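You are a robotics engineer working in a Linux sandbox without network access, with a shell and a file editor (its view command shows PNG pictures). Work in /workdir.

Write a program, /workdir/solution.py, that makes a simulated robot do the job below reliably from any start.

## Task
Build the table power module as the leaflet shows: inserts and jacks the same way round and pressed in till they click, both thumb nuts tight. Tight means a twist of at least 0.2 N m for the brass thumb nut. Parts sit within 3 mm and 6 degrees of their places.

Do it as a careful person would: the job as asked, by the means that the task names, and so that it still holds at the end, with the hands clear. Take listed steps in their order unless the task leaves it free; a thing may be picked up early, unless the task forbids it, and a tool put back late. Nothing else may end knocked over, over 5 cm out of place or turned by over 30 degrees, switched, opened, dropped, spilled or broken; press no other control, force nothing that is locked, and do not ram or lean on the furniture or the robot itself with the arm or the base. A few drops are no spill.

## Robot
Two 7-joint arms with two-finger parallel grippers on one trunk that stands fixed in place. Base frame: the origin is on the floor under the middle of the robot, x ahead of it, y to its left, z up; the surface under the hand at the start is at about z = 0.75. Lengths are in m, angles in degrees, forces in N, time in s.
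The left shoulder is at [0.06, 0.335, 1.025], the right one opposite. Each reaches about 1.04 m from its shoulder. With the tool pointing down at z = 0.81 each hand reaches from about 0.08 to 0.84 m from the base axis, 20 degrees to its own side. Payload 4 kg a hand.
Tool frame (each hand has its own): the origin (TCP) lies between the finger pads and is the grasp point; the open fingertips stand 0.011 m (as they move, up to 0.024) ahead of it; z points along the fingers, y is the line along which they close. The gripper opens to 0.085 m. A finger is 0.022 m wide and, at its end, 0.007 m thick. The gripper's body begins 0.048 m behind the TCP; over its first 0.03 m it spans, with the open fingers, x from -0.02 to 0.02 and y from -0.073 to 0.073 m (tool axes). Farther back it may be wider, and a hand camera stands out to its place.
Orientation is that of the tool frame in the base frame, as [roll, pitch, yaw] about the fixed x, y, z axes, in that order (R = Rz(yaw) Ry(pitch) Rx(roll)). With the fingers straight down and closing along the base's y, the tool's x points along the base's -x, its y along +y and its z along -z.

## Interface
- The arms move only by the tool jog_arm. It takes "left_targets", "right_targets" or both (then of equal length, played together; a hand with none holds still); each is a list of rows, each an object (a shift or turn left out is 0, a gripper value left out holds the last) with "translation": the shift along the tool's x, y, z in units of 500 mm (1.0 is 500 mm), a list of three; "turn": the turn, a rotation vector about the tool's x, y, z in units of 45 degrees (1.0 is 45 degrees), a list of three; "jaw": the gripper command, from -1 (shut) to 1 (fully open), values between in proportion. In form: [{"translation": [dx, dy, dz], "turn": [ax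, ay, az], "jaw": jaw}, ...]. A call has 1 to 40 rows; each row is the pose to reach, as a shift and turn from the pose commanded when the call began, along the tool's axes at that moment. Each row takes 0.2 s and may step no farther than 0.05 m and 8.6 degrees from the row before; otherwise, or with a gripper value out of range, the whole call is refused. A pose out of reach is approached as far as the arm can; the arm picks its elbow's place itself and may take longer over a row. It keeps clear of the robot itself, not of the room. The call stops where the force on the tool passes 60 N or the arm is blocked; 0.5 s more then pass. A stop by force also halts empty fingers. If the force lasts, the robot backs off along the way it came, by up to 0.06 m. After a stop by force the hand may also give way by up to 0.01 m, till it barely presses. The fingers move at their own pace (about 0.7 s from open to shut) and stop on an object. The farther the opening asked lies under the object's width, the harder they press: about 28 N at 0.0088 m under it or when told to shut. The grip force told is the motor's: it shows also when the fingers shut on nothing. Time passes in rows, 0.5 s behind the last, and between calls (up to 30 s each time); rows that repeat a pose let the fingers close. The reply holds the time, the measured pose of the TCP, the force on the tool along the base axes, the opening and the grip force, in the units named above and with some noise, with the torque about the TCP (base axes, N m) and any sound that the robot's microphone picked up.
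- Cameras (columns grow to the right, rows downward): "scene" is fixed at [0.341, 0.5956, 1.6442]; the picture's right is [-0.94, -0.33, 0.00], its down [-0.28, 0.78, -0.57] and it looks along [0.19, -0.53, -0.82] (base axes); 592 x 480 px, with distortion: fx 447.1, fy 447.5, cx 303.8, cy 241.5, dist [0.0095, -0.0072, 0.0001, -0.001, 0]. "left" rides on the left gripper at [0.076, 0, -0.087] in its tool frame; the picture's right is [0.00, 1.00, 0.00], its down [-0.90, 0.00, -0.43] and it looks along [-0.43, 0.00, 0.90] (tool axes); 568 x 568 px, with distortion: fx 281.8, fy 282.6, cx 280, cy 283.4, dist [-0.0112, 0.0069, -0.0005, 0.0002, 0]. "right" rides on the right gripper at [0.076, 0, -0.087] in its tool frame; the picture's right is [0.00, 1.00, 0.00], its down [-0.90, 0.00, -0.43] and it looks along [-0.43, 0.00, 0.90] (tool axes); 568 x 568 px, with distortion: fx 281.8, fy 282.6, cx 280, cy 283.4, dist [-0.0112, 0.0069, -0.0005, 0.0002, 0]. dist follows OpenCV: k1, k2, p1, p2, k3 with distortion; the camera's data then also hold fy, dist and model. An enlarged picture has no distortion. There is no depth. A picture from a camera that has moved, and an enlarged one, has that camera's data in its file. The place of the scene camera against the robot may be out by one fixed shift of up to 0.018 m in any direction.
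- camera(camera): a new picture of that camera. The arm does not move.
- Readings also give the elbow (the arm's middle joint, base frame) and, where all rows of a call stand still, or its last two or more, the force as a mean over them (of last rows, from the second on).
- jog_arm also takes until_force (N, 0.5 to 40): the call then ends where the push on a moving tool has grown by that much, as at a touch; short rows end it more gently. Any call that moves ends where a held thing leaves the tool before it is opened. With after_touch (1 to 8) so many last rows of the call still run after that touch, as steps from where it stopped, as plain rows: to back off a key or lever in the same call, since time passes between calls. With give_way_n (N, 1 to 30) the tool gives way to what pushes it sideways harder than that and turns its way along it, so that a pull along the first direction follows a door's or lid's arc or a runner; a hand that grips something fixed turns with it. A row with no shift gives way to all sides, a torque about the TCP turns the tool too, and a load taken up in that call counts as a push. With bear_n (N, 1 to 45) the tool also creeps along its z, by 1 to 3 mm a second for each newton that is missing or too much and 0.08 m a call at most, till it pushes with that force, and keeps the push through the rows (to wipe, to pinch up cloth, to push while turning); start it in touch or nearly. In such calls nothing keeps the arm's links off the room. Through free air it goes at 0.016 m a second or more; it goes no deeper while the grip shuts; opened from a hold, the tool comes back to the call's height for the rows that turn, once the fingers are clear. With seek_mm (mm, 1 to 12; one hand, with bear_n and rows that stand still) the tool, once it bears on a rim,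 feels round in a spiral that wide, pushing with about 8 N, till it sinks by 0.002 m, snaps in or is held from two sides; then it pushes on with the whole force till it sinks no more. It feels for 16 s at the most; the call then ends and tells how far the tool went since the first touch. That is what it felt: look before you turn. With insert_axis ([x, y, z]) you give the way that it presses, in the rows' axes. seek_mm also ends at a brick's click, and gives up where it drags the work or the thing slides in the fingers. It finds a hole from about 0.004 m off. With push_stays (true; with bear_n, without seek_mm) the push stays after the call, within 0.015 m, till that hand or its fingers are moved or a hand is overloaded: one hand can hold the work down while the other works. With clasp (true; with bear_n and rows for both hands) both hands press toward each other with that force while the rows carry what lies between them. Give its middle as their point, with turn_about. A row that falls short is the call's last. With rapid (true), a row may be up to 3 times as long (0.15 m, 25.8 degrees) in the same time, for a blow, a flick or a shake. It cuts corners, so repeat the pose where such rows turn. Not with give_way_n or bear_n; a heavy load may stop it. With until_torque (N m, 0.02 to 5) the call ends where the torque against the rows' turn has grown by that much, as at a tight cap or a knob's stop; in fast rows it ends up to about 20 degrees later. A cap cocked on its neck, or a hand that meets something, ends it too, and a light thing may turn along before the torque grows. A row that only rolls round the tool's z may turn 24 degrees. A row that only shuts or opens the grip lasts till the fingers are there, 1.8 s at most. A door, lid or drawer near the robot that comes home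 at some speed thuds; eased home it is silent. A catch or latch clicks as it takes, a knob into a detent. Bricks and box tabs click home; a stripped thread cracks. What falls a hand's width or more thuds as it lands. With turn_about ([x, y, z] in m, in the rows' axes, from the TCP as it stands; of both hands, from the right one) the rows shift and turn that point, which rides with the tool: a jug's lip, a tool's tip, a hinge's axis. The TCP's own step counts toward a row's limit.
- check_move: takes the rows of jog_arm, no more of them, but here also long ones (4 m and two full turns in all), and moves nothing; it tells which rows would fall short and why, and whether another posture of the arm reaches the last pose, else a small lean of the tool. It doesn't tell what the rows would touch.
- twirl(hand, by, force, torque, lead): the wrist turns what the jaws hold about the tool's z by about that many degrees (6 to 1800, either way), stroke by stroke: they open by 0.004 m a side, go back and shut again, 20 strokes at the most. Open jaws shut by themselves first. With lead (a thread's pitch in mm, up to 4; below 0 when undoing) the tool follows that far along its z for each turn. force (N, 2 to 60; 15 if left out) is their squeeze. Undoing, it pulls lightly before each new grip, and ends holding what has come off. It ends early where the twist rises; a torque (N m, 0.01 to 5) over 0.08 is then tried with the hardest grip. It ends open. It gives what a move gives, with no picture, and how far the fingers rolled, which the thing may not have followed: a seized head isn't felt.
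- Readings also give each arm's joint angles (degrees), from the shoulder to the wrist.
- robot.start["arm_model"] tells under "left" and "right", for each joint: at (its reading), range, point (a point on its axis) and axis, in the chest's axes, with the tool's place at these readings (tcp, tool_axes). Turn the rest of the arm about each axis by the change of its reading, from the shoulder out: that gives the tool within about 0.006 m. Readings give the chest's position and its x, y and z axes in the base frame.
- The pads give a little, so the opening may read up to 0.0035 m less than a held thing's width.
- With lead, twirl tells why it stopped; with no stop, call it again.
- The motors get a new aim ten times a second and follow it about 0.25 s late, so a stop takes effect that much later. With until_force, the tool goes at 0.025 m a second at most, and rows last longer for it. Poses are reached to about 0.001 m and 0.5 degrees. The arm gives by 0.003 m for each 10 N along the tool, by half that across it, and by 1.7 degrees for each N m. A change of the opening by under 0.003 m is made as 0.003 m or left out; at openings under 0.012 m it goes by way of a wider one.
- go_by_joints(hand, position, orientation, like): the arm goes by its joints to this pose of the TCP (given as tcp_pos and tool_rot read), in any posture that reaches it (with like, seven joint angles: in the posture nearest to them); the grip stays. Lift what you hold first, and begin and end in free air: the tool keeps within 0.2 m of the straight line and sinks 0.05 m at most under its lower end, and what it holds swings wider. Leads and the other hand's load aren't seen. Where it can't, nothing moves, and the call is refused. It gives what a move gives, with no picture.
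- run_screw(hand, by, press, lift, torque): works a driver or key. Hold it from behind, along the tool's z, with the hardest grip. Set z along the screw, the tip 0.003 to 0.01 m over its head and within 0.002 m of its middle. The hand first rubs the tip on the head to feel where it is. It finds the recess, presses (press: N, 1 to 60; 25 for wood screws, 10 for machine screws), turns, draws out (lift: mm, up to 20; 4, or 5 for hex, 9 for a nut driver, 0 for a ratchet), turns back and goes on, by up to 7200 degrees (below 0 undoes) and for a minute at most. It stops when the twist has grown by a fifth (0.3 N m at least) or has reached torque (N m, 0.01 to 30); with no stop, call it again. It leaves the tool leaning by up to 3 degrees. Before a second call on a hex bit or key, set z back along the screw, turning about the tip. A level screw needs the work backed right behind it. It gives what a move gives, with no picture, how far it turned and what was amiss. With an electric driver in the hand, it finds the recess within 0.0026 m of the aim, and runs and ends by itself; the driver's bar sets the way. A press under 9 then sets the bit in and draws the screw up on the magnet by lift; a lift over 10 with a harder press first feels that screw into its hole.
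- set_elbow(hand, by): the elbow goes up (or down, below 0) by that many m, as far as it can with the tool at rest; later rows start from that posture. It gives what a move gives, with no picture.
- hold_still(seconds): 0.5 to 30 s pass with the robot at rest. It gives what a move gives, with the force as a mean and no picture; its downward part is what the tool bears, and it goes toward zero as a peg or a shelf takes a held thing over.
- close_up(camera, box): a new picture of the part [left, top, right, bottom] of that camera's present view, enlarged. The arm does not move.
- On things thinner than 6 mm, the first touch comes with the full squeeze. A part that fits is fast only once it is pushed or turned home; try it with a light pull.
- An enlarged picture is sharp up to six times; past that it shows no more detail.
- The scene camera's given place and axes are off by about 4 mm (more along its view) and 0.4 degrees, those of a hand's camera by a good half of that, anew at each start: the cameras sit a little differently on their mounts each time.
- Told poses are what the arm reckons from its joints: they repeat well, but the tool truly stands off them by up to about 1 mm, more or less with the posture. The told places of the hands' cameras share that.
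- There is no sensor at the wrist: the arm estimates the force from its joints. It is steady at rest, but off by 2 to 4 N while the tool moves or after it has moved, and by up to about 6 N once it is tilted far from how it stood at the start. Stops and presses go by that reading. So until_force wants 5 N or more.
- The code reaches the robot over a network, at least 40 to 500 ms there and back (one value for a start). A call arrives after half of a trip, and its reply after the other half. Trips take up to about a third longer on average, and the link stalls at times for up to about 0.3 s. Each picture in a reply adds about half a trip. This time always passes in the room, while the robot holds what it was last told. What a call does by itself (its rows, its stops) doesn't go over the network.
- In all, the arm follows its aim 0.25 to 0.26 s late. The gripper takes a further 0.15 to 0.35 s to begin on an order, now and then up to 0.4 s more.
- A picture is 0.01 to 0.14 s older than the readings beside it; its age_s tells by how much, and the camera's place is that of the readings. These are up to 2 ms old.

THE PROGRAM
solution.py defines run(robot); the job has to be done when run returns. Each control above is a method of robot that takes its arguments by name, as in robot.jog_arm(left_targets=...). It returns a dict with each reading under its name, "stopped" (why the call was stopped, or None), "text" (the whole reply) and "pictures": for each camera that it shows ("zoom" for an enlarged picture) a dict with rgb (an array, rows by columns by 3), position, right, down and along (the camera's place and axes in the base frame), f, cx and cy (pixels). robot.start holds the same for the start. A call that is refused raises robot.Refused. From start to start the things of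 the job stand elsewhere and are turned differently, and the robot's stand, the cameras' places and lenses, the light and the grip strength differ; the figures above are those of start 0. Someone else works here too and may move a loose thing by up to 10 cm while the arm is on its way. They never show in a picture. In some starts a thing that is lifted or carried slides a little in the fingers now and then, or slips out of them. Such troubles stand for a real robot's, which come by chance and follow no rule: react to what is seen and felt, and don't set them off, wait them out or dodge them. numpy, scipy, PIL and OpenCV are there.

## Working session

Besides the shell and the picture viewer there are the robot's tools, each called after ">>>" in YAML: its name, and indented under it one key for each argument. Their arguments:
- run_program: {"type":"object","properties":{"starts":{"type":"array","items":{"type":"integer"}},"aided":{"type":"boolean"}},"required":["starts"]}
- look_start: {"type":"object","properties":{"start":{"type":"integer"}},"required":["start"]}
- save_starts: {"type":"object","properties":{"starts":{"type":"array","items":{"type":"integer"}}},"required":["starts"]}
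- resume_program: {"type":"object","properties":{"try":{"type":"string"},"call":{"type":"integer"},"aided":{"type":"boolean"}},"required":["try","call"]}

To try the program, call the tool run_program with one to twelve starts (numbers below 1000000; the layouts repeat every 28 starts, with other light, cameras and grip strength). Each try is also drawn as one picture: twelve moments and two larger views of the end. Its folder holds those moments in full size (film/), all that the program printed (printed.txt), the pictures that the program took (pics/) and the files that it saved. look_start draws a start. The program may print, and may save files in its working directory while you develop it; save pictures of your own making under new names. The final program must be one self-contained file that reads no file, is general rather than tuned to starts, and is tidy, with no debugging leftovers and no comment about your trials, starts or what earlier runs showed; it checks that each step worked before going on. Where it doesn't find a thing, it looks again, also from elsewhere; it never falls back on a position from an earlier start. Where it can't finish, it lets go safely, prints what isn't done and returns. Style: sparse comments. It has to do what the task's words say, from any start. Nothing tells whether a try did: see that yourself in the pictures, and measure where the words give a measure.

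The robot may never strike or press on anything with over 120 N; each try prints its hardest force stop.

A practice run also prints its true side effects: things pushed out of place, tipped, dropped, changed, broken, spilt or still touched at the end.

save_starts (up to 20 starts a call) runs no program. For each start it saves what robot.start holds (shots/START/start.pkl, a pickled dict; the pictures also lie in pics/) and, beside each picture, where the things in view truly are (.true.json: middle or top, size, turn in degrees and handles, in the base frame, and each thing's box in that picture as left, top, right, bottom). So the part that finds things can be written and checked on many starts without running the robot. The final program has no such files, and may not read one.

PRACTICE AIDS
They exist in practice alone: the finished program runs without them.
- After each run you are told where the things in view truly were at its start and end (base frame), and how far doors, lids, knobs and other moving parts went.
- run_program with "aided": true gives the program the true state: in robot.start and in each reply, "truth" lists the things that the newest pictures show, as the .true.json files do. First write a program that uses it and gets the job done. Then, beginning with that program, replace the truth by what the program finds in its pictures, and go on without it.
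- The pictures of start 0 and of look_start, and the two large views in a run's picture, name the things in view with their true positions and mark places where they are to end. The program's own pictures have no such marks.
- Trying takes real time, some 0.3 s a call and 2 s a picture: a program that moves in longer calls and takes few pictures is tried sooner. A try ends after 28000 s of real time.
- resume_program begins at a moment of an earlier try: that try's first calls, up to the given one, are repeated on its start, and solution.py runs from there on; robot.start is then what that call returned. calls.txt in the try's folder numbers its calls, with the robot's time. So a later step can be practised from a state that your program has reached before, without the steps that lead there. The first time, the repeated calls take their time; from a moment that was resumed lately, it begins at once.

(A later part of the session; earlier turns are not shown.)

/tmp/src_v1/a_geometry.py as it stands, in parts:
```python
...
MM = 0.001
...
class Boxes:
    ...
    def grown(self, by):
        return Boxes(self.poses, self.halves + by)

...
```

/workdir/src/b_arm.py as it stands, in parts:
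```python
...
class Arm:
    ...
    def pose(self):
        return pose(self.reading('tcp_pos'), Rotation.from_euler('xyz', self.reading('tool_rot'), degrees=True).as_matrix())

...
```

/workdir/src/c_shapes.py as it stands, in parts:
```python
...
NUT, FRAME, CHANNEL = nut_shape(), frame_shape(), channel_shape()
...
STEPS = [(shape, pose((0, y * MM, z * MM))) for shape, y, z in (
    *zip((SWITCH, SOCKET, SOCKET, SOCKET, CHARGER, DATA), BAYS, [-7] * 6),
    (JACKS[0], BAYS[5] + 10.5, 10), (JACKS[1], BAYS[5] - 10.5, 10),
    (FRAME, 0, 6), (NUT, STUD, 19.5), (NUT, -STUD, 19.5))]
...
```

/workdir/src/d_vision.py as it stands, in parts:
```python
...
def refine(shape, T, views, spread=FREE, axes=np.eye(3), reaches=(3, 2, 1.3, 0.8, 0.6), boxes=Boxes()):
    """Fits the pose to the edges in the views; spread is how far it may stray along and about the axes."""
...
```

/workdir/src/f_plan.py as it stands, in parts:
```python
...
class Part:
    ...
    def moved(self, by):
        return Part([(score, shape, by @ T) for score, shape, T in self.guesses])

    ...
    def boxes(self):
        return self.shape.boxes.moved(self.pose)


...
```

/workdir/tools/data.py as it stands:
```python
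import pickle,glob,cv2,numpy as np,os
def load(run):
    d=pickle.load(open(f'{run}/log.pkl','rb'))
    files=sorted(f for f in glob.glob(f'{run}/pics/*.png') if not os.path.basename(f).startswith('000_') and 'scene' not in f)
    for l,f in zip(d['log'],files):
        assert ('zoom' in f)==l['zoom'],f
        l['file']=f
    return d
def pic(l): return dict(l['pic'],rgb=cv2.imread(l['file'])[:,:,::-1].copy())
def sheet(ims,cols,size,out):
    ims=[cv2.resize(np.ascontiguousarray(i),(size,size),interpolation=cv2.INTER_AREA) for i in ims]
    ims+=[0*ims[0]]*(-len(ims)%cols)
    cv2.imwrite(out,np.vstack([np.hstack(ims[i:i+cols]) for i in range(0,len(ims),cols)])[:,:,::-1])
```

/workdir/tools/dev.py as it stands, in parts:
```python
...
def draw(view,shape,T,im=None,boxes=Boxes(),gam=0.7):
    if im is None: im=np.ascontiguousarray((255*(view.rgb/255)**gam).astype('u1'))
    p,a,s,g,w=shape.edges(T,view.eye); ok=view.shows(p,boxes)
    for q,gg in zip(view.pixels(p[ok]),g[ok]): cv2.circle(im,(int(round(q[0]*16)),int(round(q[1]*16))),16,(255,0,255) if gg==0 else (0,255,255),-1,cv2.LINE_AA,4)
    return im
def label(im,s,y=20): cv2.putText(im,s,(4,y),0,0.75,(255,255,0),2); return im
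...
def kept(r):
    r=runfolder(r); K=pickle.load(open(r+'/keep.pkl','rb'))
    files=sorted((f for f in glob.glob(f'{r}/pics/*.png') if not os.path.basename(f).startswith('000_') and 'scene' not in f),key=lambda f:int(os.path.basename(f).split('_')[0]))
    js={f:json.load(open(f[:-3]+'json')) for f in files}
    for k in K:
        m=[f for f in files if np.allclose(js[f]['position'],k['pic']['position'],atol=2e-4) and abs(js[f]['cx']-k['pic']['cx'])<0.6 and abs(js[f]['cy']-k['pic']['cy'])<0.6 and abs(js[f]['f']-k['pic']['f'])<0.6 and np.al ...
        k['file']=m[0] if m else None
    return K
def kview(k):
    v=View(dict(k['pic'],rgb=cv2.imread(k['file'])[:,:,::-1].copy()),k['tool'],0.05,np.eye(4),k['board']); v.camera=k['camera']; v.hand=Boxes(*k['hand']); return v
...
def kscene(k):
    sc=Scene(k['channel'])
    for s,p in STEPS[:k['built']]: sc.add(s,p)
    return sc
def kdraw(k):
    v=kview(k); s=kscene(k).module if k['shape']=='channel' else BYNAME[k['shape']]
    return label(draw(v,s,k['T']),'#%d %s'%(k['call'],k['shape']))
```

```bash
cd /workdir; cat > tools/lg.sh <<'EOF'
#!/bin/bash
# lg.sh run from to  (robot seconds)
awk -v a=${2:-0} -v b=${3:-99999} '$1>=a && $1<=b' /workdir/runs/$1*/log.txt | sed -E 's/ +/ /g; s/\[ /[/g; s/ insert//; s/np.float64//g' | cut -c1-${4:-150}
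EOF
chmod +x tools/lg.sh; tools/lg.sh 016_start226 | grep -v "examine\|register\|held" | sed -n '1,200p' | awk '$1>215'
```

```text
 217 #126 grip 0.0452 0.045 [-0.19 0.08 -0.17] 42.6
 227 #132 lowered [0.53 0.12 1.39] [0. 0.1 -0.24] [-0.5 0.1 2. ]
 227 #133 > jog_arm ['heard: snap']
 229 #133 pressed [607.2 27.7 820.4] [-10.1 5.8 28.6] 1
 233 #136 DONE charger
 240 #140 plan data right final tilts 0 0 cost 1.5 0.013 [7. 49. 0. 78. -0. 54. 32.]
 248 #143 grip 0.0448 0.045 [0.45 0.54 -0.47] 43.0
 259 #150 lowered [0.28 -0.02 1.48] [-0.1 0.1 -0.06] [-0.8 0.4 0.9]
 259 #151 > jog_arm ['heard: snap']
 261 #151 pressed [607. -20.1 820.3] [-10.3 -4.2 27.7] 1
 265 #154 DONE data
 274 #158 is yellow jack [47, 47, 28]
 274 #158 plan yellow jack left [382.36 -140. 764. ] tilts 55 35 cost 13.7 0.013 [68. 70. 0. 61. 51. 81. -134.]
 281 #161 grip 0.0168 0.0166 [-0.17 -0.34 0.44] 42.9
 288 #164 put [382.13 -140.16 764.28] [-0.23 -0.16 0.28] [0.9 -0.3 1.1]
 293 #169 plan yellow jack left final tilts 0 0 cost 1.5 0.013 [56. 50. 0. 77. -0. 53. -116.]
 300 #172 grip 0.0168 0.0166 [-0.64 -0.39 -0.07] 43.3
 307 #175 > set_elbow ['left hand out of reach, approached as far as the arm can: row 1']
 314 #180 lowered [0.25 -0.06 1.72] [-0.1 0.2 0.17] [0.4 -0.1 0.8]
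 314 #181 > jog_arm ['heard: snap']
 316 #181 pressed [607.6 -8.4 835.1] [-7.8 6.3 27.6] 1
 320 #184 DONE yellow jack
 323 #187 is green jack [48, 48, 48]
 323 #187 plan green jack left [381.86 -140. 757.3 ] tilts 0 0 cost 20.0 0.013 [46. 65. 0. 46. -0. 69. 67.]
 330 #190 grip 0.0164 0.0166 [-0.68 0.13 0.13] 42.7
 335 #193 put [382.12 -139.78 757.6 ] [0.26 0.22 0.3 ] [0.1 0.2 -0.9]
 345 #199 plan green jack left [381.86 -140. 764. ] tilts 30 60 cost 13.6 0.013 [39. 51. 0. 90. -46. 44. -64.]
 352 #202 grip 0.0168 0.0166 [0.42 -0.24 0.4 ] 42.4
 352 #203 > jog_arm ['left hand out of reach, approached as far as the arm can: row 18 (row 18: the arm would meet the other arm; short by 0.001 m and
 357 #203 TROUBLE the left arm fell short
 358 #205 > jog_arm ['left hand out of reach, approached as far as the arm can: row 1 (row 1: the arm would meet the other arm; short by 0.002 m and 4
 358 #205 FREE the left arm fell short
 358 #206 > jog_arm ['heard: thud']
 391 #222 is green jack [43, 42, 42]
 396 #225 is green jack [41, 41, 21]
 405 #230 plan green jack left [381.86 -140. 764. ] tilts 35 55 cost 13.5 0.013 [94. 44. 0. 117. 56. 43. 29.]
 411 #233 grip 0.0148 0.0146 [0.1 -0.48 -0.13] 42.8
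 416 #235 > set_elbow ['left hand out of reach, approached as far as the arm can: row 1']
 422 #237 put [382.14 -139.13 764.77] [0.28 0.87 0.77] [1.3 -2. 4. ]
 429 #243 rejected
 429 #244 rejected
 439 #250 plan green jack left final tilts 0 0 cost 1.1 0.013 [56. 50. 0. 77. 0. 52. 4.]
 446 #253 grip 0.0164 0.0166 [-0.43 0.18 0.13] 42.4
 454 #259 lowered [-0.26 0.48 0.95] [0.1 -0.1 -0.03] [1.6 -2.4 4.4]
 454 #260 > jog_arm ['heard: snap']
 456 #260 pressed [607.7 -29.9 834.8] [-7.5 3.5 29.1] 1
 459 #263 DONE green jack
 461 #265 frame [457.86 156.98 764. ] [0. -0. -17.89] 0.99 660
 461 #265 plan face frame left final tilts 0 0 cost 0.2 0.013 [24. 39. 0. 108. 0. 33. 84.]
 469 #268 grip 0.058 0.058 [-0.78 -0.42 -0.02] 42.6
 483 #276 lowered [0.84 -0.09 0.04] [-0.1 -0.1 -0.02] [1. -0.8 -0.8]
 489 #282 inspect face frame [-0.33 0.17 1.29 0.42 0.17 -0.03] body 0.96 mark 0.70 ev 1377 None
 489 #282 DONE face frame
 494 #285 plan thumb nut left final tilts 0 0 cost -0.1 0.013 [-9. 48. 0. 85. 0. 47. 9.]
 500 #288 grip 0.0252 0.026 [-0.61 0.56 -0.29] 42.6
 507 #294 lowered [0.18 -0.09 5.63] [0.1 -0.1 -0.01] [-0.3 -0.9 1.2]
 511 #299 inspect thumb nut [0.11 0.09 3.69] body 0.69 mark 0.79 ev 101 0.9389
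 518 #302 > set_elbow ['left hand out of reach, approached as far as the arm can: row 1']
 528 #305 stroke 0 [0.01 -0.39 18.13] 103.0 0.0256 [-0.4 1.2 2. ] [0.2 -0.17 -0.07] -54
 542 #310 stroke 1 [0.51 -0.19 17.43] 102.5 0.0256 [1.4 0.7 3.4] [0.45 -0.23 -0.15] -55
 556 #315 stroke 2 [0.41 0.01 16.53] 102.2 0.0256 [1.6 0.5 2. ] [0.19 0.21 0.05] -55
 569 #320 stroke 3 [0.21 -0.19 16.03] 102.1 0.0256 [-0.2 -0.5 2.1] [0.45 -0.26 0.03] -57
 583 #325 stroke 4 [-0.29 -0.29 14.73] 105.1 0.0252 [-0.4 0.9 1.9] [0.22 -0.08 -0.24] -49
 591 #331 twists [-0.12 -0.1 -0.08 -0.11 -0.12] -0.15
 602 #334 stroke 5 [-0.39 -0.19 14.23] 101.3 0.0252 [0.2 -1.9 0.2] [0.48 -0.16 0.08] -57
 610 #340 twists [0.06 -0.02 0.08 0.07 0.1 ] 0.08
 621 #343 stroke 6 [-0.09 0.01 14.23] 105.0 0.0252 [1.1 -0.2 -0.2] [0.2 0.23 0.04] -49
 628 #349 twists [0.07 0.09 0.12 -0.01 0.04] -0.01
 640 #352 stroke 7 [1.31 1.01 13.43] 100.3 0.0256 [2.8 0.7 0.9] [0.24 -0.01 0.08] -59
 647 #358 twists [-0.02 0.15 0.25 0.43 0.33] 0.06
 654 #363 inspect thumb nut [0.1 0.01 -2.05] body 0.71 mark 0.94 ev 115 0.9084
 654 #363 DONE thumb nut
 661 #367 plan thumb nut right final tilts 0 0 cost -0.0 0.013 [5. 39. 0. 105. -0. 35. -35.]
 669 #370 grip 0.0256 0.026 [0.89 0.51 0.91] 42.9
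 676 #376 lowered [-0.96 0.03 5.69] [-0.2 0.1 0.06] [-2.5 3.3 5.1]
 680 #382 inspect thumb nut [0.05 0.12 5.1 ] body 0.71 mark 0.75 ev 106 0.9316
 697 #387 stroke 0 [-0.25 0.16 17.42] -104.8 0.0256 [-1.4 0.5 -0.7] [-0.24 -0.09 0.12] -64
 711 #392 stroke 1 [-0.25 0.26 17.02] -111.5 0.0256 [-3.2 -2.1 1.3] [-0.12 -0.01 -0.12] -46
 725 #397 stroke 2 [-0.25 0.06 16.12] -107.6 0.0252 [-2.1 -1.4 0.7] [-0.31 0.03 0.05] -55
 740 #402 stroke 3 [-0.05 0.46 16.12] -110.4 0.0252 [-2.7 0.3 3.3] [-0.38 0.04 0.05] -48
 754 #407 stroke 4 [-0.15 0.16 15.92] -110.6 0.0252 [-2.9 1.6 4.3] [-0.48 0.01 0.07] -48
 769 #412 stroke 5 [0.15 0.16 15.62] -110.6 0.0252 [-1.5 0. 5.5] [-0.2 0.1 0.02] -48
 784 #417 stroke 6 [0.35 0.56 15.62] -110.2 0.0252 [-3.8 2. 3.7] [-0.6 -0.09 0.01] -48
 792 #423 twists [0.05 0.08 0.05 0.01 0.14] 0.08
 804 #426 stroke 7 [0.05 0.06 13.12] -109.2 0.026 [-2.8 0.3 2.6] [-0.06 -0.3 0.26] -49
 811 #432 twists [0.15 0.14 0.2 0.21 0.08] 0.1
 818 #435 > jog_arm ['heard: pop']
 823 #435 stroke 8 [0.05 -0.64 11.92] -111.0 0.0256 [-3.2 0.1 -1.3] [-0.32 -0.29 0.43] -44
 832 #441 twists [0.38 0.3 0.38 0.42 0.3 ] 0.14
 844 #444 stroke 9 [-0.75 0.56 11.92] -108.5 0.0256 [-0.3 2.2 0.9] [-0.37 -0.14 0.5 ] -50
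 854 #450 twists [0.55 0.29 0.36 0.41 0.41] 0.15
 860 #455 inspect thumb nut [0.03 -0.42 -1.88] body 0.64 mark 0.76 ev 87 0.8755
 860 #455 DONE thumb nut
 865 #456 END cpu 61
```

```bash
cd /workdir && tools/lg.sh 016_start227 | awk '/DONE data/{f=1} f' | head -42; echo; tools/lg.sh 016_start228 | awk '/DONE data/{f=1} f' | head -50
```

```text
 314 #176 DONE data
 319 #180 examine yellow jack [548.47 -207.22 765.3 ] tilt 90 body 1.00 mark 0.99 ev 61 0.8976
 319 #180 plan yellow jack right [332.6 70. 764. ] tilts 30 60 cost 14.2 0.013 [4. 61. 0. 62. -17. 82. -29.]
 327 #183 grip 0.0163 0.0166 [-0.06 -0.32 0.1 ] 38.9
 335 #186 put [332.64 70.33 764.04] [0.04 0.33 0.04] [3.2 0.5 4.3]
 341 #191 examine yellow jack [332.88 70.63 764. ] tilt 0 body 0.94 mark 1.00 ev 58 0.5095
 341 #191 rejected
 341 #192 examine yellow jack [332.91 70.65 764. ] tilt 0 body 0.95 mark 0.95 ev 56 0.5076
 341 #192 rejected
 347 #195 examine yellow jack [333.11 70.38 764. ] tilt 0 body 0.89 mark 0.92 ev 56 0.8592
 351 #198 examine yellow jack [333.12 70.82 764. ] tilt 0 body 0.93 mark 0.83 ev 51 0.5315
 351 #198 rejected
 351 #199 examine yellow jack [333.05 70.87 764. ] tilt 0 body 0.95 mark 0.97 ev 57 0.5253
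 351 #199 rejected
 356 #202 examine yellow jack [333.13 70.44 764. ] tilt 0 body 0.88 mark 0.88 ev 54 0.8546
 361 #205 examine yellow jack [332.94 70.68 764. ] tilt 0 body 0.94 mark 1.00 ev 58 0.5343
 361 #205 rejected
 361 #206 examine yellow jack [333.14 70.91 764. ] tilt 0 body 0.94 mark 0.86 ev 52 0.5318
 361 #206 rejected
 366 #209 examine yellow jack [333.34 70.1 764. ] tilt 0 body 0.88 mark 0.86 ev 53 0.8549
 370 #212 examine yellow jack [332.95 70.85 764. ] tilt 0 body 0.96 mark 1.00 ev 59 0.5268
 370 #212 rejected
 370 #213 examine yellow jack [332.97 70.9 764. ] tilt 0 body 0.97 mark 1.00 ev 60 0.5238
 370 #213 rejected
 376 #216 examine yellow jack [333.3 70.23 764. ] tilt 0 body 0.89 mark 0.90 ev 55 0.8562
 380 #219 examine yellow jack [333.17 70.78 764. ] tilt 0 body 0.96 mark 1.00 ev 59 0.5328
 380 #219 rejected
 380 #220 examine yellow jack [333.13 70.75 764. ] tilt 0 body 0.97 mark 1.00 ev 60 0.5349
 380 #220 rejected
 386 #223 examine yellow jack [333.38 70.31 764. ] tilt 0 body 0.88 mark 0.90 ev 55 0.8548
 391 #226 examine yellow jack [332.91 70.78 764. ] tilt 0 body 0.97 mark 1.00 ev 60 0.5185
 391 #226 rejected
 391 #227 examine yellow jack [333.02 70.74 764. ] tilt 0 body 0.98 mark 1.00 ev 60 0.518
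 391 #227 rejected
 396 #230 examine yellow jack [333.32 70.39 764. ] tilt 0 body 0.88 mark 0.89 ev 53 0.8609
 401 #233 examine yellow jack [333.16 70.76 764. ] tilt 0 body 0.98 mark 1.00 ev 60 0.5134
 401 #233 rejected
 401 #234 examine yellow jack [333.18 70.81 764. ] tilt 0 body 0.97 mark 1.00 ev 60 0.5183
 401 #234 rejected
 407 #237 examine yellow jack [333.04 70.39 764. ] tilt 0 body 0.90 mark 0.88 ev 55 0.8577
 412 #240 examine yellow jack [333.03 70.63 764. ] tilt 0 body 0.98 mark 1.00 ev 60 0.5315
 412 #240 rejected

 296 #147 DONE data
 299 #150 examine yellow jack [691.14 -451.47 765.3 ] tilt 90 body 0.99 mark 0.00 ev 52 1.0
 299 #150 is yellow jack [52, 52, 52]
 299 #150 plan yellow jack right [381.39 70. 757.3 ] tilts 0 0 cost 19.9 0.013 [-10. 60. 0. 58. 0. 63. -54.]
 308 #153 grip 0.0281 0.028 [0.18 -0.09 -0.23] 32.1
 317 #156 put [381.41 69.87 758.9 ] [0.02 -0.13 1.6 ] [1.9 -2. 2.5]
 324 #161 examine yellow jack [379.72 68.92 757.3 ] tilt 90 body 1.00 mark 0.00 ev 44 1.0
 324 #161 is yellow jack [44, 44, 24]
 339 #167 examine yellow jack [380.13 70.78 757.3 ] tilt 90 body 0.99 mark 0.99 ev 61 0.9495
 339 #167 plan yellow jack left [381.39 -70. 764. ] tilts 30 60 cost 14.0 0.013 [53. 52. 0. 87. 19. 67. 25.]
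 348 #170 grip 0.0163 0.0166 [-0.04 -0.57 0.21] 32.1
 353 #172 > jog_arm ['heard: thud', 'stopped in row 3 (left hand): the held thing left the tool; the commanded pose is now the measured one']
 354 #172 TROUBLE the left arm was stopped: stopped in row 3 (left hand): the held thing left the tool; the commanded pose is now the measured one
 355 #173 FREE the yellow jack slipped out
 362 #177 examine yellow jack [394.22 -92.48 758.3 ] tilt 90 body 0.98 mark 0.00 ev 50 1.0
 362 #177 is yellow jack [50, 50, 30]
 369 #180 examine yellow jack [394. -92.25 758.3 ] tilt 90 body 1.00 mark 0.92 ev 57 0.9
 369 #180 plan yellow jack left [381.39 -70. 764. ] tilts 30 60 cost 13.7 0.013 [59. 71. 0. 41. 12. 96. 23.]
 377 #183 grip 0.0148 0.0146 [0.99 -0.45 -0.31] 31.7
 389 #187 put [382.41 -70.07 764.12] [1.02 -0.07 0.12] [1.7 1. 3.8]
 402 #193 examine yellow jack [381.65 -71.63 764. ] tilt 0 body 0.96 mark 1.00 ev 59 0.3389
 402 #193 rejected
 402 #194 examine yellow jack [381.68 -71.61 764. ] tilt 0 body 0.97 mark 1.00 ev 59 0.3386
 402 #194 rejected
 414 #200 examine yellow jack [382.81 -69.23 764. ] tilt 0 body 0.92 mark 0.94 ev 55 0.8489
 424 #204 examine yellow jack [381.61 -71.74 764. ] tilt 0 body 0.96 mark 1.00 ev 59 0.3768
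 424 #204 rejected
 424 #205 examine yellow jack [381.66 -71.73 764. ] tilt 0 body 0.96 mark 0.99 ev 59 0.3761
 424 #205 rejected
 436 #211 examine yellow jack [382.59 -69.34 764. ] tilt 0 body 0.92 mark 0.93 ev 57 0.8457
 446 #215 examine yellow jack [381.7 -71.74 764. ] tilt 0 body 0.96 mark 1.00 ev 59 0.3337
 446 #215 rejected
 446 #216 examine yellow jack [381.73 -71.73 764. ] tilt 0 body 0.97 mark 1.00 ev 60 0.3343
 446 #216 rejected
 459 #222 examine yellow jack [382.4 -69.55 764. ] tilt 0 body 0.92 mark 0.93 ev 51 0.852
 469 #226 examine yellow jack [381.66 -71.77 764. ] tilt 0 body 0.96 mark 1.00 ev 59 0.3372
 469 #226 rejected
 469 #227 examine yellow jack [381.7 -71.81 764. ] tilt 0 body 0.96 mark 1.00 ev 59 0.3338
 469 #227 rejected
 483 #233 examine yellow jack [382.6 -69.5 764. ] tilt 0 body 0.92 mark 0.94 ev 58 0.8382
 492 #237 examine yellow jack [381.51 -71.49 764. ] tilt 0 body 0.96 mark 1.00 ev 59 0.3668
 492 #237 rejected
 492 #238 examine yellow jack [381.54 -71.5 764. ] tilt 0 body 0.97 mark 1.00 ev 60 0.3722
 492 #238 rejected
 505 #244 examine yellow jack [382.71 -69.63 764. ] tilt 0 body 0.93 mark 0.96 ev 59 0.8518
 514 #248 examine yellow jack [381.4 -71.77 764. ] tilt 0 body 0.96 mark 1.00 ev 59 0.3425
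 514 #248 rejected
 514 #249 examine yellow jack [381.45 -71.76 764. ] tilt 0 body 0.97 mark 1.00 ev 60 0.3417
 514 #249 rejected
 529 #255 examine yellow jack [382.89 -69.38 764. ] tilt 0 body 0.93 mark 0.92 ev 58 0.8358
```

```bash
cd /workdir && tools/lg.sh 016_start225 | awk '/DONE yellow/{f=1} f' | head -14; echo ...;  tools/lg.sh 016_start225 | awk '/DONE green/{f=1} f' | grep -v "stroke\|twists"| head -64
```

```text
 423 #220 DONE yellow jack
 426 #222 gone thumb nut 0.0
 426 #223 examine green jack [738.14 -182.22 765.3 ] tilt 90 body 0.99 mark 0.00 ev 48 1.0
 426 #223 plan green jack right [435.39 0. 757.3 ] tilts 5 5 cost 20.1 0.013 [10. 68. 0. 39. -5. 72. 82.]
 434 #226 grip 0.0167 0.0166 [-0.2 1.25 0.04] 28.9
 441 #229 put [434.73 0.21 757.8 ] [-0.65 0.21 0.5 ] [1.1 -0.3 3. ]
 447 #235 examine green jack [435.03 0.98 757.3 ] tilt 90 body 1.00 mark 0.98 ev 60 0.9426
 447 #235 plan green jack right [435.39 70. 764. ] tilts 30 60 cost 13.7 0.013 [59. 54. 0. 81. 29. 63. 43.]
 454 #238 grip 0.0165 0.0166 [-0.28 0.19 -0.11] 29.0
 454 #239 > jog_arm ['heard: thud']
 458 #239 TROUBLE the green jack slipped out
 465 #243 examine thumb nut [696.7 -456.38 765.98] tilt 90 body 0.70 mark 0.08 ev 27 0.9939
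 465 #244 examine green jack [430.37 73.46 757.3 ] tilt 90 body 0.92 mark 0.87 ev 58 0.8529
 471 #247 examine green jack [430.63 73.21 757.3 ] tilt 90 body 0.99 mark 1.00 ev 61 0.909
...
 922 #534 DONE green jack
 924 #536 frame [558.47 -88.02 764. ] [0. -0. -2.88] 0.98 606
 924 #536 plan face frame right final tilts 0 0 cost -0.0 0.013 [26. 50. 0. 82. -0. 49. -119.]
 931 #539 grip 0.0581 0.058 [0.38 0.05 -0.82] 29.2
 940 #545 register [0.3 3.03 0.51] [-0. -0. 0.55] 0.67 0.73
 940 #545 register [-0.15 -3.06 0.88] [-0. -0. 0.44] 0.76 0.75
 940 #545 held [1.64 -0.44 -0.31] [0. -0. -0.02] body 0.83 mark 0.89 ev 441
 940 #545 held [3.28 -0.55 -0.06] [-0. 0.42 -0.01] body 0.82 mark 0.92 ev 436
 946 #547 lowered [-0.5 -0.38 -0.07] [-0.2 -0.3 -0.12] [0.7 0.2 3.6]
 954 #554 register [-0.05 -0.15 0.03] [-0. -0. 0.48] 0.78 0.76
 954 #554 inspect face frame [-0.18 0.05 0.14 -0.78 0.06 0.79] body 0.94 mark 0.86 ev 1318 None
 954 #554 DONE face frame
 963 #558 examine thumb nut [762.72 281.01 765.5 ] tilt 0 body 0.83 mark 0.99 ev 75 0.9724
 963 #558 plan thumb nut left final tilts 0 0 cost 0.4 0.013 [5. 70. 0. 34. -0. 76. -35.]
 972 #561 grip 0.0255 0.026 [0.51 -0.27 -0.09] 28.9
 975 #565 held [0.14 -0.86 -0.57] [-0. -0. -0.] body 0.92 mark 0.86 ev 63
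 975 #565 held [1.7 -0.93 -2.57] [-0. 0.87 0. ] body 0.94 mark 0.87 ev 65
 975 #565 register [-0. 2.79 0.9 ] [-0. -0. 0.52] 0.76 0.9
 977 #567 > jog_arm ["stopped in row 10 (left hand): the force on the tool changed by as much as was asked; the commanded pose now lies on the row's l
 980 #567 lowered [-0.32 0.27 5.36] [0.22 0.02 -0.12] [1.8 -1.9 0.5]
 984 #572 register [-0.01 0.05 1. ] [0. 0. 0.62] 0.76 0.92
 984 #572 inspect thumb nut [0.06 0.14 3.62] body 0.65 mark 0.56 ev 80 0.942
1114 #626 register [-0.54 -0.11 0.89] [0. 0. 0.52] 0.78 0.93
1114 #626 inspect thumb nut [0.07 0.14 -2.45] body 0.69 mark 0.55 ev 92 0.9341
1114 #626 DONE thumb nut
1123 #630 examine thumb nut [697.17 -460.4 760.88] tilt 39 body 0.79 mark 0.99 ev 74 0.9132
1123 #630 plan thumb nut right [434.86 140. 757.5 ] tilts 24 15 cost 10.5 0.013 [-22. 69. 0. 42. -23. 79. -65.]
1131 #633 grip 0.0253 0.026 [-0.19 0.21 0.93] 28.3
1138 #637 > jog_arm ["stopped in row 9 (right hand): the force on the tool changed by as much as was asked; the commanded pose now lies on the row's l
1141 #638 put [435.01 139.8 759.96] [0.16 -0.2 2.46] [1.5 -0.3 6.3]
1148 #644 examine thumb nut [432.74 138.66 757.5 ] tilt 0 body 0.89 mark 0.98 ev 83 0.1778
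1148 #644 rejected
1152 #647 examine thumb nut [432.68 139.38 757.5 ] tilt 0 body 0.89 mark 0.97 ev 76 1.0
1158 #650 examine thumb nut [432.83 138.52 757.5 ] tilt 0 body 0.90 mark 0.97 ev 84 0.1565
1158 #650 rejected
1163 #653 examine thumb nut [432.82 139.59 757.5 ] tilt 0 body 0.87 mark 0.97 ev 74 1.0
1168 #656 examine thumb nut [432.99 138.64 757.5 ] tilt 0 body 0.90 mark 0.97 ev 83 0.1603
1168 #656 rejected
1173 #659 examine thumb nut [432.63 139.59 757.5 ] tilt 0 body 0.88 mark 0.97 ev 74 1.0
1177 #662 examine thumb nut [432.65 138.48 757.5 ] tilt 0 body 0.89 mark 0.97 ev 82 0.1586
1177 #662 rejected
1183 #665 examine thumb nut [433.01 139.15 757.5 ] tilt 0 body 0.88 mark 0.97 ev 75 1.0
1187 #668 examine thumb nut [432.88 138.67 757.5 ] tilt 0 body 0.89 mark 0.97 ev 82 0.1562
1187 #668 rejected
1192 #671 examine thumb nut [432.69 139.68 757.5 ] tilt 0 body 0.89 mark 0.97 ev 76 1.0
1197 #674 examine thumb nut [432.67 138.68 757.5 ] tilt 0 body 0.89 mark 0.97 ev 82 0.1584
1197 #674 rejected
1202 #677 examine thumb nut [432.84 139.05 757.5 ] tilt 0 body 0.88 mark 0.97 ev 75 1.0
1206 #680 examine thumb nut [432.81 138.85 757.5 ] tilt 0 body 0.88 mark 0.97 ev 81 0.1612
1206 #680 rejected
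1212 #683 examine thumb nut [432.71 139.13 757.5 ] tilt 0 body 0.88 mark 0.96 ev 74 1.0
1217 #686 examine thumb nut [433.09 138.58 757.5 ] tilt 0 body 0.88 mark 0.97 ev 81 0.1617
1217 #686 rejected
1222 #689 examine thumb nut [432.9 139.31 757.5 ] tilt 0 body 0.89 mark 0.97 ev 76 1.0
1226 #692 examine thumb nut [432.79 138.77 757.5 ] tilt 0 body 0.89 mark 0.97 ev 82 0.1603
1226 #692 rejected
1226 #692 TROUBLE no way was found to take the thumb nut
1234 #697 examine thumb nut [432.92 139.05 757.5 ] tilt 0 body 0.88 mark 0.96 ev 75 1.0
1240 #700 examine thumb nut [433.02 138.77 757.5 ] tilt 0 body 0.90 mark 0.97 ev 83 0.154
1240 #700 rejected
1245 #703 examine thumb nut [432.67 139.14 757.5 ] tilt 0 body 0.89 mark 0.97 ev 76 1.0
1250 #706 examine thumb nut [432.77 138.56 757.5 ] tilt 0 body 0.88 mark 0.97 ev 82 0.161
1250 #706 rejected
1255 #709 examine thumb nut [432.92 139.1 757.5 ] tilt 0 body 0.88 mark 0.97 ev 74 1.0
```

```bash
cd /workdir && tools/lg.sh 016_start229 | grep -B3 -A3 "fell short" | cut -c1-150 | head -12;  tools/lg.sh 016_start229 0 99999 400 | grep "out of reach, app" | grep -v set_elbow | head -3; echo ...; tools/lg.sh 016_start229 | awk '/DONE face/{f=1} f' | grep -v "stroke\|twists\|register\|held\|rejected"| head -60
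```

```text
 354 #172 plan yellow jack right [384.19 140. 764. ] tilts 30 60 cost 13.7 0.013 [-7. 53. 0. 83. -31. 62. -45.]
 363 #175 grip 0.0165 0.0166 [-0.63 -0.59 0.2 ] 34.6
 368 #177 > jog_arm ['right hand out of reach, approached as far as the arm can: row 5 (row 5: the arm would meet the other arm; short by 0.007 m and 
 370 #177 TROUBLE the right arm fell short
 371 #179 > jog_arm ['right hand out of reach, approached as far as the arm can: row 1 (row 1: the arm would meet the other arm; short by 0.019 m and 
 372 #179 FREE the right arm fell short
 372 #180 > jog_arm ['heard: thud']
 414 #196 examine yellow jack [282.09 -1.47 757.3 ] tilt 90 body 0.95 mark 0.00 ev 50 1.0
 414 #196 is yellow jack [50, 50, 49]
 368 #177 > jog_arm ['right hand out of reach, approached as far as the arm can: row 5 (row 5: the arm would meet the other arm; short by 0.007 m and 2.0 degrees)']
 371 #179 > jog_arm ['right hand out of reach, approached as far as the arm can: row 1 (row 1: the arm would meet the other arm; short by 0.019 m and 5.0 degrees)']
...
 618 #292 DONE face frame
 625 #295 examine thumb nut [790.11 504.19 765.5 ] tilt 0 body 0.84 mark 0.99 ev 78 0.9309
 625 #295 plan thumb nut left final tilts 5 5 cost 4.2 0.013 [-13. 74. 0. 24. -1. 77. 9.]
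 634 #298 grip 0.0255 0.026 [0.62 -0.26 0.05] 34.7
 643 #304 lowered [0.57 0.13 5.75] [-0. -0.1 0.01] [-1.8 -0.2 1.2]
 648 #309 inspect thumb nut [0.07 0.15 3.07] body 0.64 mark 0.51 ev 77 0.9563
 822 #377 inspect thumb nut [0.11 0.13 -2.14] body 0.71 mark 0.50 ev 98 0.9298
 826 #380 inspect thumb nut [0.14 0.14 -2.5 ] body 0.70 mark 0.46 ev 92 0.934
 830 #383 examine thumb nut [658.23 317.24 830.5 ] tilt 0 body 0.68 mark 0.35 ev 42 0.8673
 835 #386 examine thumb nut [659.75 314.61 819.81] tilt 1 body 0.91 mark 1.00 ev 85 0.9806
 835 #386 plan thumb nut left final tilts 1 0 cost -0.1 0.013 [2. 49. 0. 70. 1. 60. 2.]
 844 #389 grip 0.0252 0.026 [-0.1 0.27 0.51] 34.6
 845 #390 pull 0.0 [1.7 -1.8 -5.8]
 850 #396 inspect thumb nut [0.11 0.13 -2.61] body 0.70 mark 0.54 ev 95 0.9366
 854 #399 examine thumb nut [657.59 317.42 830.5 ] tilt 0 body 0.67 mark 0.47 ev 44 0.863
 860 #402 examine thumb nut [659.2 314.92 819.79] tilt 1 body 0.91 mark 1.00 ev 86 0.9671
 860 #402 plan thumb nut left final tilts 1 0 cost -0.1 0.013 [2. 49. 0. 70. 0. 59. -8.]
 869 #405 grip 0.0255 0.026 [0.14 0.25 -0.11] 34.8
 870 #406 pull 0.2 [-0.2 -0.5 -9.6]
 876 #412 inspect thumb nut [0.14 0.15 -2.29] body 0.71 mark 0.48 ev 97 0.9381
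 884 #415 > set_elbow ['left hand out of reach, approached as far as the arm can: row 1']
 979 #456 inspect thumb nut [0.11 0.07 -2.05] body 0.70 mark 0.50 ev 95 0.9366
 979 #456 DONE thumb nut
 987 #460 examine thumb nut [622.66 -238.77 765.5 ] tilt 0 body 0.87 mark 0.99 ev 80 0.9717
 987 #460 plan thumb nut right final tilts 0 0 cost 0.0 0.013 [10. 51. 0. 78. -0. 51. -38.]
 997 #463 grip 0.0261 0.026 [0.4 -0.18 0.01] 34.6
1006 #469 lowered [-0.29 -0.11 6.81] [0.14 0.28 -0.13] [-0.1 -0.5 2.6]
1012 #475 inspect thumb nut [0.03 0.1 4.51] body 0.66 mark 0.54 ev 85 0.937
1203 #543 inspect thumb nut [-0.01 -0.01 12.09] body 0.09 mark 0.00 ev -106 0.0312
1207 #546 inspect thumb nut [-0.01 -0.01 13.35] body 0.08 mark 0.02 ev -109 0.0328
1212 #549 examine thumb nut [649.16 -29.49 815.74] tilt 6 body 0.66 mark 0.67 ev 46 0.8357
1212 #550 examine thumb nut [662.74 290.32 823.4 ] tilt 0 body 0.74 mark 0.47 ev 29 0.9583
1221 #553 examine thumb nut [648.58 -30.03 815.45] tilt 1 body 0.85 mark 0.99 ev 76 0.8534
1230 #557 examine thumb nut [666.3 298.53 818.78] tilt 2 body 0.87 mark 0.92 ev 75 0.8525
1236 #560 examine thumb nut [650.98 -30.11 815.5 ] tilt 0 body 0.78 mark 0.44 ev 57 0.8252
1236 #561 examine thumb nut [638.85 21.9 830.29] tilt 67 body 0.60 mark 0.00 ev 24 0.3661
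1244 #564 examine thumb nut [664.76 303.52 829.53] tilt 4 body 0.71 mark 0.43 ev 46 0.8699
1250 #567 examine thumb nut [650.72 -30.33 815.5 ] tilt 0 body 0.75 mark 0.63 ev 55 0.8607
1259 #570 examine thumb nut [663.79 303.8 829.83] tilt 4 body 0.71 mark 0.53 ev 48 0.8688
1266 #573 examine thumb nut [650.93 -30.58 815.5 ] tilt 0 body 0.75 mark 0.62 ev 55 0.862
1272 #576 examine thumb nut [664.37 303.73 829.71] tilt 4 body 0.73 mark 0.37 ev 48 0.8778
1280 #579 examine thumb nut [650.63 -30.46 815.5 ] tilt 0 body 0.83 mark 0.86 ev 70 0.8689
1280 #579 TROUBLE no way was found to take the thumb nut
1286 #582 examine thumb nut [664.21 303.21 829.57] tilt 4 body 0.72 mark 0.38 ev 46 0.8606
1293 #585 examine thumb nut [650.91 -30.42 815.5 ] tilt 0 body 0.82 mark 0.74 ev 67 0.8724
1300 #588 examine thumb nut [664.75 296.36 826.14] tilt 40 body 0.76 mark 0.31 ev 51 0.8518
1307 #591 examine thumb nut [650.99 -30.43 815.53] tilt 1 body 0.77 mark 0.56 ev 58 0.864
1314 #594 examine thumb nut [665.32 300.22 819.38] tilt 5 body 0.82 mark 0.20 ev 47 0.8894
1320 #597 examine thumb nut [650.72 -30.22 815.5 ] tilt 0 body 0.79 mark 0.51 ev 59 0.8588
1329 #600 examine thumb nut [664.06 304.74 829.69] tilt 4 body 0.74 mark 0.33 ev 48 0.8675
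1335 #603 examine thumb nut [650.78 -30.39 815.63] tilt 0 body 0.78 mark 0.50 ev 57 0.8661
1343 #606 examine thumb nut [665.1 303.67 829.63] tilt 3 body 0.73 mark 0.29 ev 47 0.8809
1343 #606 TROUBLE no way was found to take the thumb nut
1348 #609 examine thumb nut [650.64 -29.9 816.83] tilt 1 body 0.83 mark 0.62 ev 67 0.8688
1355 #612 examine thumb nut [665.24 304.25 829.67] tilt 3 body 0.72 mark 0.35 ev 46 0.8787
1367 #616 examine thumb nut [648.19 -29.57 815.42] tilt 2 body 0.81 mark 0.98 ev 72 0.8495
1378 #620 examine thumb nut [666.65 298.67 819.32] tilt 2 body 0.90 mark 1.00 ev 80 0.871
1388 #624 examine thumb nut [648.65 -30.01 815.46] tilt 1 body 0.85 mark 0.99 ev 77 0.861
1398 #628 examine thumb nut [664.43 303.31 829.6 ] tilt 4 body 0.73 mark 0.49 ev 49 0.8803
1410 #632 examine thumb nut [648.59 -29.93 815.44] tilt 2 body 0.85 mark 0.98 ev 77 0.8593
```

```bash
cd /workdir && tools/lg.sh 016_start229 1010 1210 | grep -v "set_elbow"; echo; tools/lg.sh 016_start224 | awk '/DONE face/{f=1} f' | grep -v "held\|rejected\|set_elbow"| head -64
```

```text
1012 #475 register [-0.46 -0.25 0.71] [-0. 0. 0.09] 0.73 0.65
1012 #475 inspect thumb nut [0.03 0.1 4.51] body 0.66 mark 0.54 ev 85 0.937
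1032 #480 stroke 0 [0.38 -2.45 17.77] -119.6 0.0249 [-1.6 -3.9 0.3] [-0.2 -0.07 -0.06] -53
1048 #485 stroke 1 [0.48 -2.15 17.17] -121.4 0.0249 [-2.4 -4.5 2.7] [0.03 -0.02 0.02] -46
1065 #490 stroke 2 [0.48 -2.15 16.47] -120.7 0.0252 [-0.9 -4.2 0.5] [-0.34 0.24 0.15] -48
1082 #495 stroke 3 [0.28 -1.85 16.17] -123.3 0.0252 [-2.3 -4.3 4.1] [-0.09 0.18 0.01] -39
1098 #500 stroke 4 [0.18 -2.05 16.17] -119.9 0.0252 [-3.1 -3.1 2.5] [-0.25 -0.01 0.06] -50
1114 #505 stroke 5 [0.48 -1.45 16.17] -120.5 0.0252 [-0.8 -3. 3.8] [0.08 -0.01 0.14] -48
1124 #511 twists [0.07 0.1 0.12 0.05 0.1 ] 0.1
1137 #514 stroke 6 [0.58 -1.15 15.97] -123.4 0.0252 [-1. -0.8 4.7] [-0.1 0.13 0.11] -39
1147 #520 twists [0.15 0.06 0.04 0.08 0.13] 0.13
1160 #523 stroke 7 [0.18 -0.05 12.17] -120.5 0.0255 [2.5 -0.4 -1.9] [-0.09 0.07 0.34] -48
1172 #529 twists [0.13 0.19 0.07 0.16 -0.07] 0.15
1180 #532 > jog_arm ['stopped in row 13 (right hand): the held thing left the tool; the commanded pose is now the measured one']
1186 #532 stroke 8 [-4.82 7.15 12.17] -119.9 0.0189 [-2.4 -0.8 -1.9] [-0.02 0.33 0.66] -41
1196 #538 twists [0.91 1.09 1.13 1.29 1.4 ] 0.01
1203 #543 register [0.11 -0.24 -0.02] [0. 0. -0.15] 0.2 0.07
1203 #543 register [0.98 4.38 0.82] [-0. -0. -2.41] 0.53 0.28
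1203 #543 inspect thumb nut [-0.01 -0.01 12.09] body 0.09 mark 0.00 ev -106 0.0312
1207 #546 register [-0.13 -0.02 0.91] [-0. 0. -2.44] 0.56 0.26
1207 #546 inspect thumb nut [-0.01 -0.01 13.35] body 0.08 mark 0.02 ev -109 0.0328

 550 #264 DONE face frame
 556 #267 examine thumb nut [461.65 382.89 765.5 ] tilt 0 body 0.90 mark 1.00 ev 83 0.978
 556 #267 plan thumb nut left final tilts 0 0 cost 0.2 0.013 [-7. 36. 0. 114. 0. 30. 7.]
 565 #270 grip 0.0257 0.026 [0.35 -0.51 0.01] 31.0
 568 #274 register [0.02 -0.15 0.13] [-0. -0. -0.28] 0.75 0.7
 574 #276 lowered [0.75 0.06 6.32] [-0.05 -0.09 -0.32] [0.3 0.6 5.4]
 581 #282 register [0.32 0.03 0.27] [0. 0. -0.22] 0.65 0.89
 581 #282 inspect thumb nut [0.13 -0.06 3.65] body 0.70 mark 0.76 ev 103 0.9489
 599 #287 stroke 0 [0.38 0.67 18.47] 98.8 0.0257 [2. 1. 3.8] [0.08 0. 0.02] -66
 614 #292 stroke 1 [-0.32 0.37 18.07] 101.6 0.0254 [-0.7 0.1 3.4] [0.09 -0.05 0.01] -59
 629 #297 stroke 2 [-0.12 0.27 17.47] 107.2 0.0254 [0.7 -0.3 3.9] [0.03 0.28 0.04] -46
 644 #302 stroke 3 [-0.02 0.37 16.27] 100.8 0.0254 [-2.1 0.2 5.6] [0.13 -0.01 0.06] -60
 660 #307 stroke 4 [0.18 0.37 15.27] 107.2 0.0254 [-0.7 -0.8 2.3] [0.03 -0.14 0.06] -47
 669 #313 twists [0.13 0.12 0.09 0.04 0.07] 0.02
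 681 #316 stroke 5 [-0.02 0.27 15.27] 103.9 0.0254 [-0.3 -0.7 1.5] [0.18 0.15 -0.07] -52
 690 #322 twists [-0.04 -0.03 -0.07 -0.08 -0.1 ] -0.08
 702 #325 stroke 6 [0.08 0.47 15.17] 101.5 0.0254 [0.1 -1.6 2.8] [0.2 0.09 0.07] -59
 711 #331 twists [0.11 0.08 0.04 0.04 0.09] 0.07
 723 #334 stroke 7 [1.38 1.37 14.17] 101.2 0.0261 [2.1 -0.8 2.1] [0.18 -0.1 0.29] -59
 733 #340 twists [0.1 0.17 0.01 0.12 0.17] 0.0
 745 #343 stroke 8 [1.28 1.47 14.27] 101.6 0.0261 [1.1 0.5 0.3] [-0.07 -0.1 0.11] -59
 754 #349 twists [0.09 -0.02 -0.03 0. 0.06] -0.08
 767 #355 register [-0.45 -0.1 0.22] [0. 0. -0.23] 0.72 0.89
 767 #355 inspect thumb nut [0.14 0.01 -2.19] body 0.68 mark 0.57 ev 90 0.9209
 770 #358 register [0.15 -0.01 0.27] [0. -0. -0.24] 0.7 0.9
 770 #358 inspect thumb nut [0.12 0.05 -1.91] body 0.67 mark 0.57 ev 90 0.9161
 790 #364 stroke 0 [-1.37 -0.04 18.64] 99.0 0.0261 [-1.2 0.3 3.8] [0.12 0.15 0.19] -66
 799 #370 twists [0.12 0.16 0.05 0.03 0.03] 0.0
 812 #373 stroke 1 [-1.17 -0.04 18.74] 101.1 0.0261 [-1.9 1.8 3.1] [-0.24 0.04 0.19] -59
 821 #379 twists [0.18 0.13 0.14 0.11 0.01] 0.04
 833 #382 stroke 2 [-1.37 -0.34 18.64] 102.3 0.0261 [-1.5 0.1 1.9] [-0.09 0.17 0.26] -58
 842 #388 twists [0.22 0.22 0.15 0.21 0.21] 0.09
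 854 #391 stroke 3 [-1.57 -0.54 18.64] 105.6 0.0257 [-0.9 0.3 3.6] [0.14 0.29 0.22] -50
 864 #397 twists [0.11 0.17 0.14 0.13 0.08] -0.01
 876 #400 stroke 4 [-0.97 -0.24 18.64] 101.1 0.0257 [-0.6 0.1 3.4] [0.06 0.26 0.06] -60
 885 #406 twists [0.11 0.05 0.04 0.06 0.06] -0.04
 898 #412 register [-0.25 -0.36 0.2 ] [0. -0. -0.29] 0.68 0.9
 898 #412 inspect thumb nut [0.13 0.1 -1.9 ] body 0.67 mark 0.73 ev 94 0.9118
 901 #415 register [-0.18 0.19 0.41] [0. -0. -0.29] 0.67 0.9
 901 #415 inspect thumb nut [0.13 0.03 -1.97] body 0.70 mark 0.79 ev 105 0.9163
 921 #421 stroke 0 [-1.19 -0.25 18.56] 98.1 0.0257 [-0.3 -0.1 3.8] [0.09 0.24 0.22] -68
 930 #427 twists [0.2 0.19 0.24 0.21 0.23] 0.06
 942 #430 stroke 1 [-1.29 -0.35 18.56] 104.9 0.0257 [-2.4 0.6 4.2] [0.19 0.14 0.35] -51
 952 #436 twists [0.27 0.3 0.31 0.22 0.08] 0.04
 960 #441 register [0.51 0.11 0.37] [0. 0. -0.24] 0.73 0.87
 960 #441 inspect thumb nut [0.13 0.02 -2.14] body 0.71 mark 0.72 ev 105 0.9172
 960 #441 DONE thumb nut
 972 #446 examine thumb nut [606.28 -193.97 765.5 ] tilt 0 body 0.90 mark 0.99 ev 84 0.9865
 972 #446 plan thumb nut right final tilts 0 0 cost -0.0 0.013 [14. 50. 0. 80. -0. 50. -51.]
 982 #449 grip 0.0257 0.026 [0.12 -0.54 0.01] 31.1
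 984 #453 register [-0.29 -1.35 0.47] [-0. 0. -0.48] 0.64 0.57
 991 #455 lowered [0.43 0.17 6.32] [0. 0.14 -0.22] [-2.9 -1.1 4. ]
 997 #461 register [0.47 0.15 0.85] [-0. 0. -0.33] 0.72 0.58
 997 #461 inspect thumb nut [0.06 -0.11 3.97] body 0.67 mark 0.72 ev 92 0.9501
1016 #466 stroke 0 [0.17 1.99 18.08] -105.1 0.0254 [-1.2 3.7 0.2] [0.17 -0.4 0.03] -55
1031 #471 stroke 1 [0.07 1.89 17.28] -105.5 0.0254 [-2.5 3.5 1.3] [0.12 -0.29 -0.05] -54
1046 #476 stroke 2 [0.17 1.79 16.78] -102.7 0.0254 [-2.5 2. 0.7] [0.34 -0.23 0. ] -60
1062 #481 stroke 3 [-0.03 1.49 16.48] -102.8 0.0254 [-0.8 0.7 2.7] [0.28 -0.3 0.09] -60
1077 #486 stroke 4 [0.07 1.79 16.58] -103.8 0.0254 [-1. 2.1 6. ] [0.31 -0.16 -0.04] -58
1087 #492 twists [-0.03 -0.02 -0.01 -0.01 0.01] -0.02
1099 #495 stroke 5 [0.27 1.79 16.38] -108.4 0.0254 [-0.7 2.8 5. ] [0.16 -0.33 0.08] -45
1109 #501 twists [0.02 0.06 0.08 0.02 0. ] -0.01
1121 #504 stroke 6 [0.17 1.39 16.38] -105.1 0.0254 [-0.8 0.9 3.3] [0.45 -0.16 0.15] -54
1131 #510 twists [0.02 0.06 0.03 0.05 0.06] 0.03
```

```bash
cd /workdir && cat > tools/show.py <<'EOF'
import sys
exec(open('/workdir/tools/dev.py').read())
ims=[]
for a in sys.argv[3:]:
    r,cs=a.split(':'); K=kept(r)
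    for c in cs.split(','):
        raw=c.endswith('r'); c=int(c.rstrip('r'))
        for k in K:
            if k['call']==c: ims.append(label(np.ascontiguousarray((255*(kview(k).rgb/255)**.7).astype('u1')),'#%d'%c) if raw else kdraw(k))
sheet(ims,int(sys.argv[1]),int(sys.argv[2]),'view/a.png')
EOF
python3 tools/show.py 3 430 016_start225:644r,572,626 016_start228:193r 016_start226:455,363
```

```text
(no output)
```

View /workdir/view/a.png

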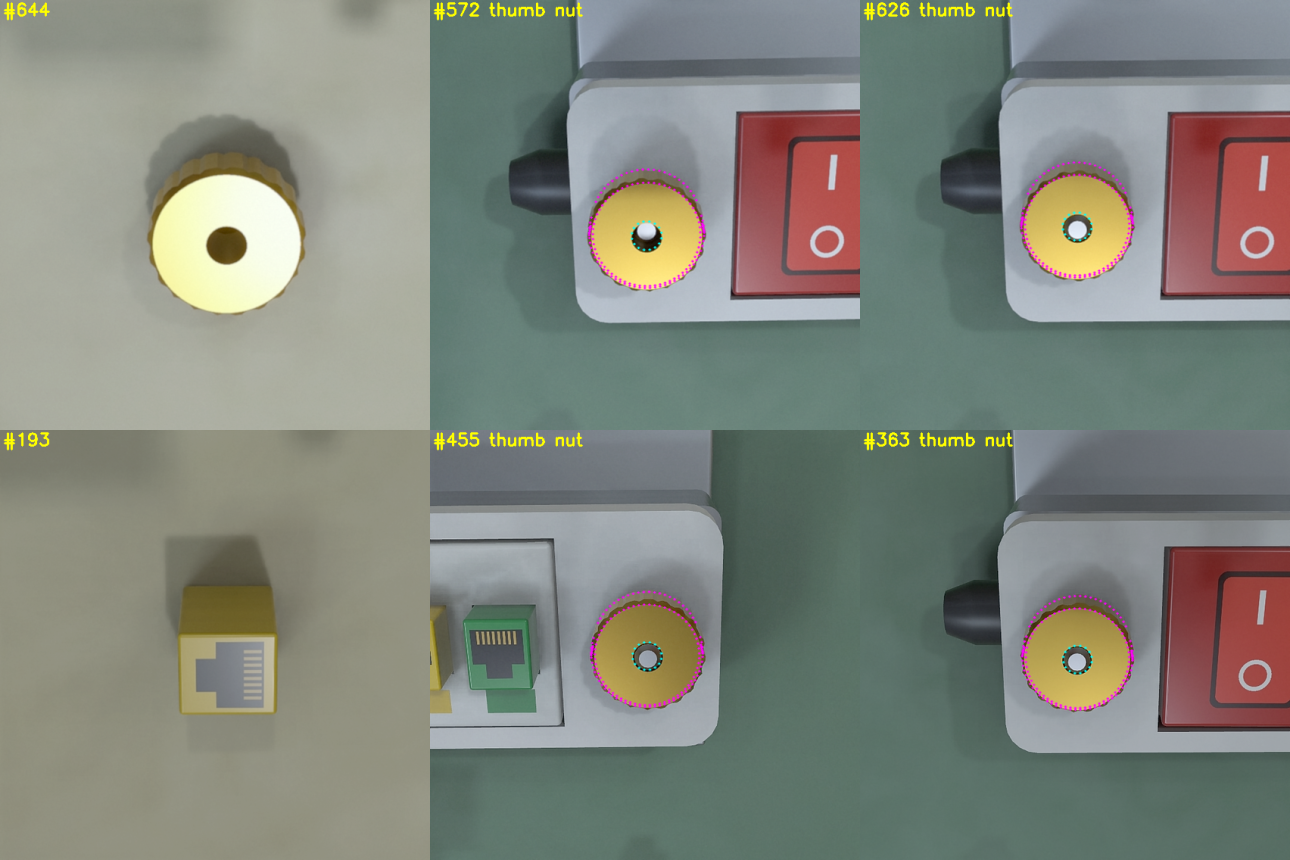

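```bash
cd /workdir && cat > /tmp/t9.py <<'EOF'
exec(open('/workdir/tools/dev.py').read())
ims=[]
for r,c in (('016_start225',626),('016_start226',455)):
    k=[k for k in kept(r) if k['call']==c][0]; v=kview(k); sc=kscene(k)
    nb=NUT.boxes.moved(k['T']).grown(0.002)
    f=refine(sc.module,sc.channel,[v],(0.02,0.02,0.003,0.01,0.01,2),boxes=nb)
    print((f.pose-sc.channel)[:3,3]/MM,f.body,f.mark,v.eye-k['T'][:3,3])
    big=cv2.resize(draw(v,sc.module,f.pose),None,fx=1.1,fy=1.1); ims.append(big)
    for sp in ((2e-4,2e-4,0.01,.3,.3,.3),(0.01,0.01,1e-5,.3,.3,.3),(0.01,0.01,0.01,.3,.3,.3)):
        goal=f.pose@STEPS[k['built']][1]
        g=refine(NUT,goal,[v],sp,boxes=sc.module.boxes.moved(f.pose).grown(-MM)); print('  ',(g.pose-goal)[:3,3]/MM,round(g.body,2),round(g.mark,2))
cv2.imwrite('view/a.png',np.hstack(ims)[:,:,::-1])
EOF
python3 /tmp/t9.py
```

```text
[ 0.3  -0.08  0.84] 0.9228338464432847 0.9890861382306452 [0.06 0.   0.19]
   [ 0.07  0.14 -1.21] 0.86 0.99
   [0.46 0.25 0.  ] 0.89 0.99
   [1.06 0.17 2.43] 0.87 1.0
[ 0.51 -0.35  2.1 ] 0.8885831716768917 0.9097879440756903 [0.06 0.   0.19]
   [-0.   -0.2   0.22] 0.84 1.0
   [-0.07 -0.26  0.  ] 0.86 1.0
   [ 1.48 -0.49  3.81] 0.76 0.85
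```

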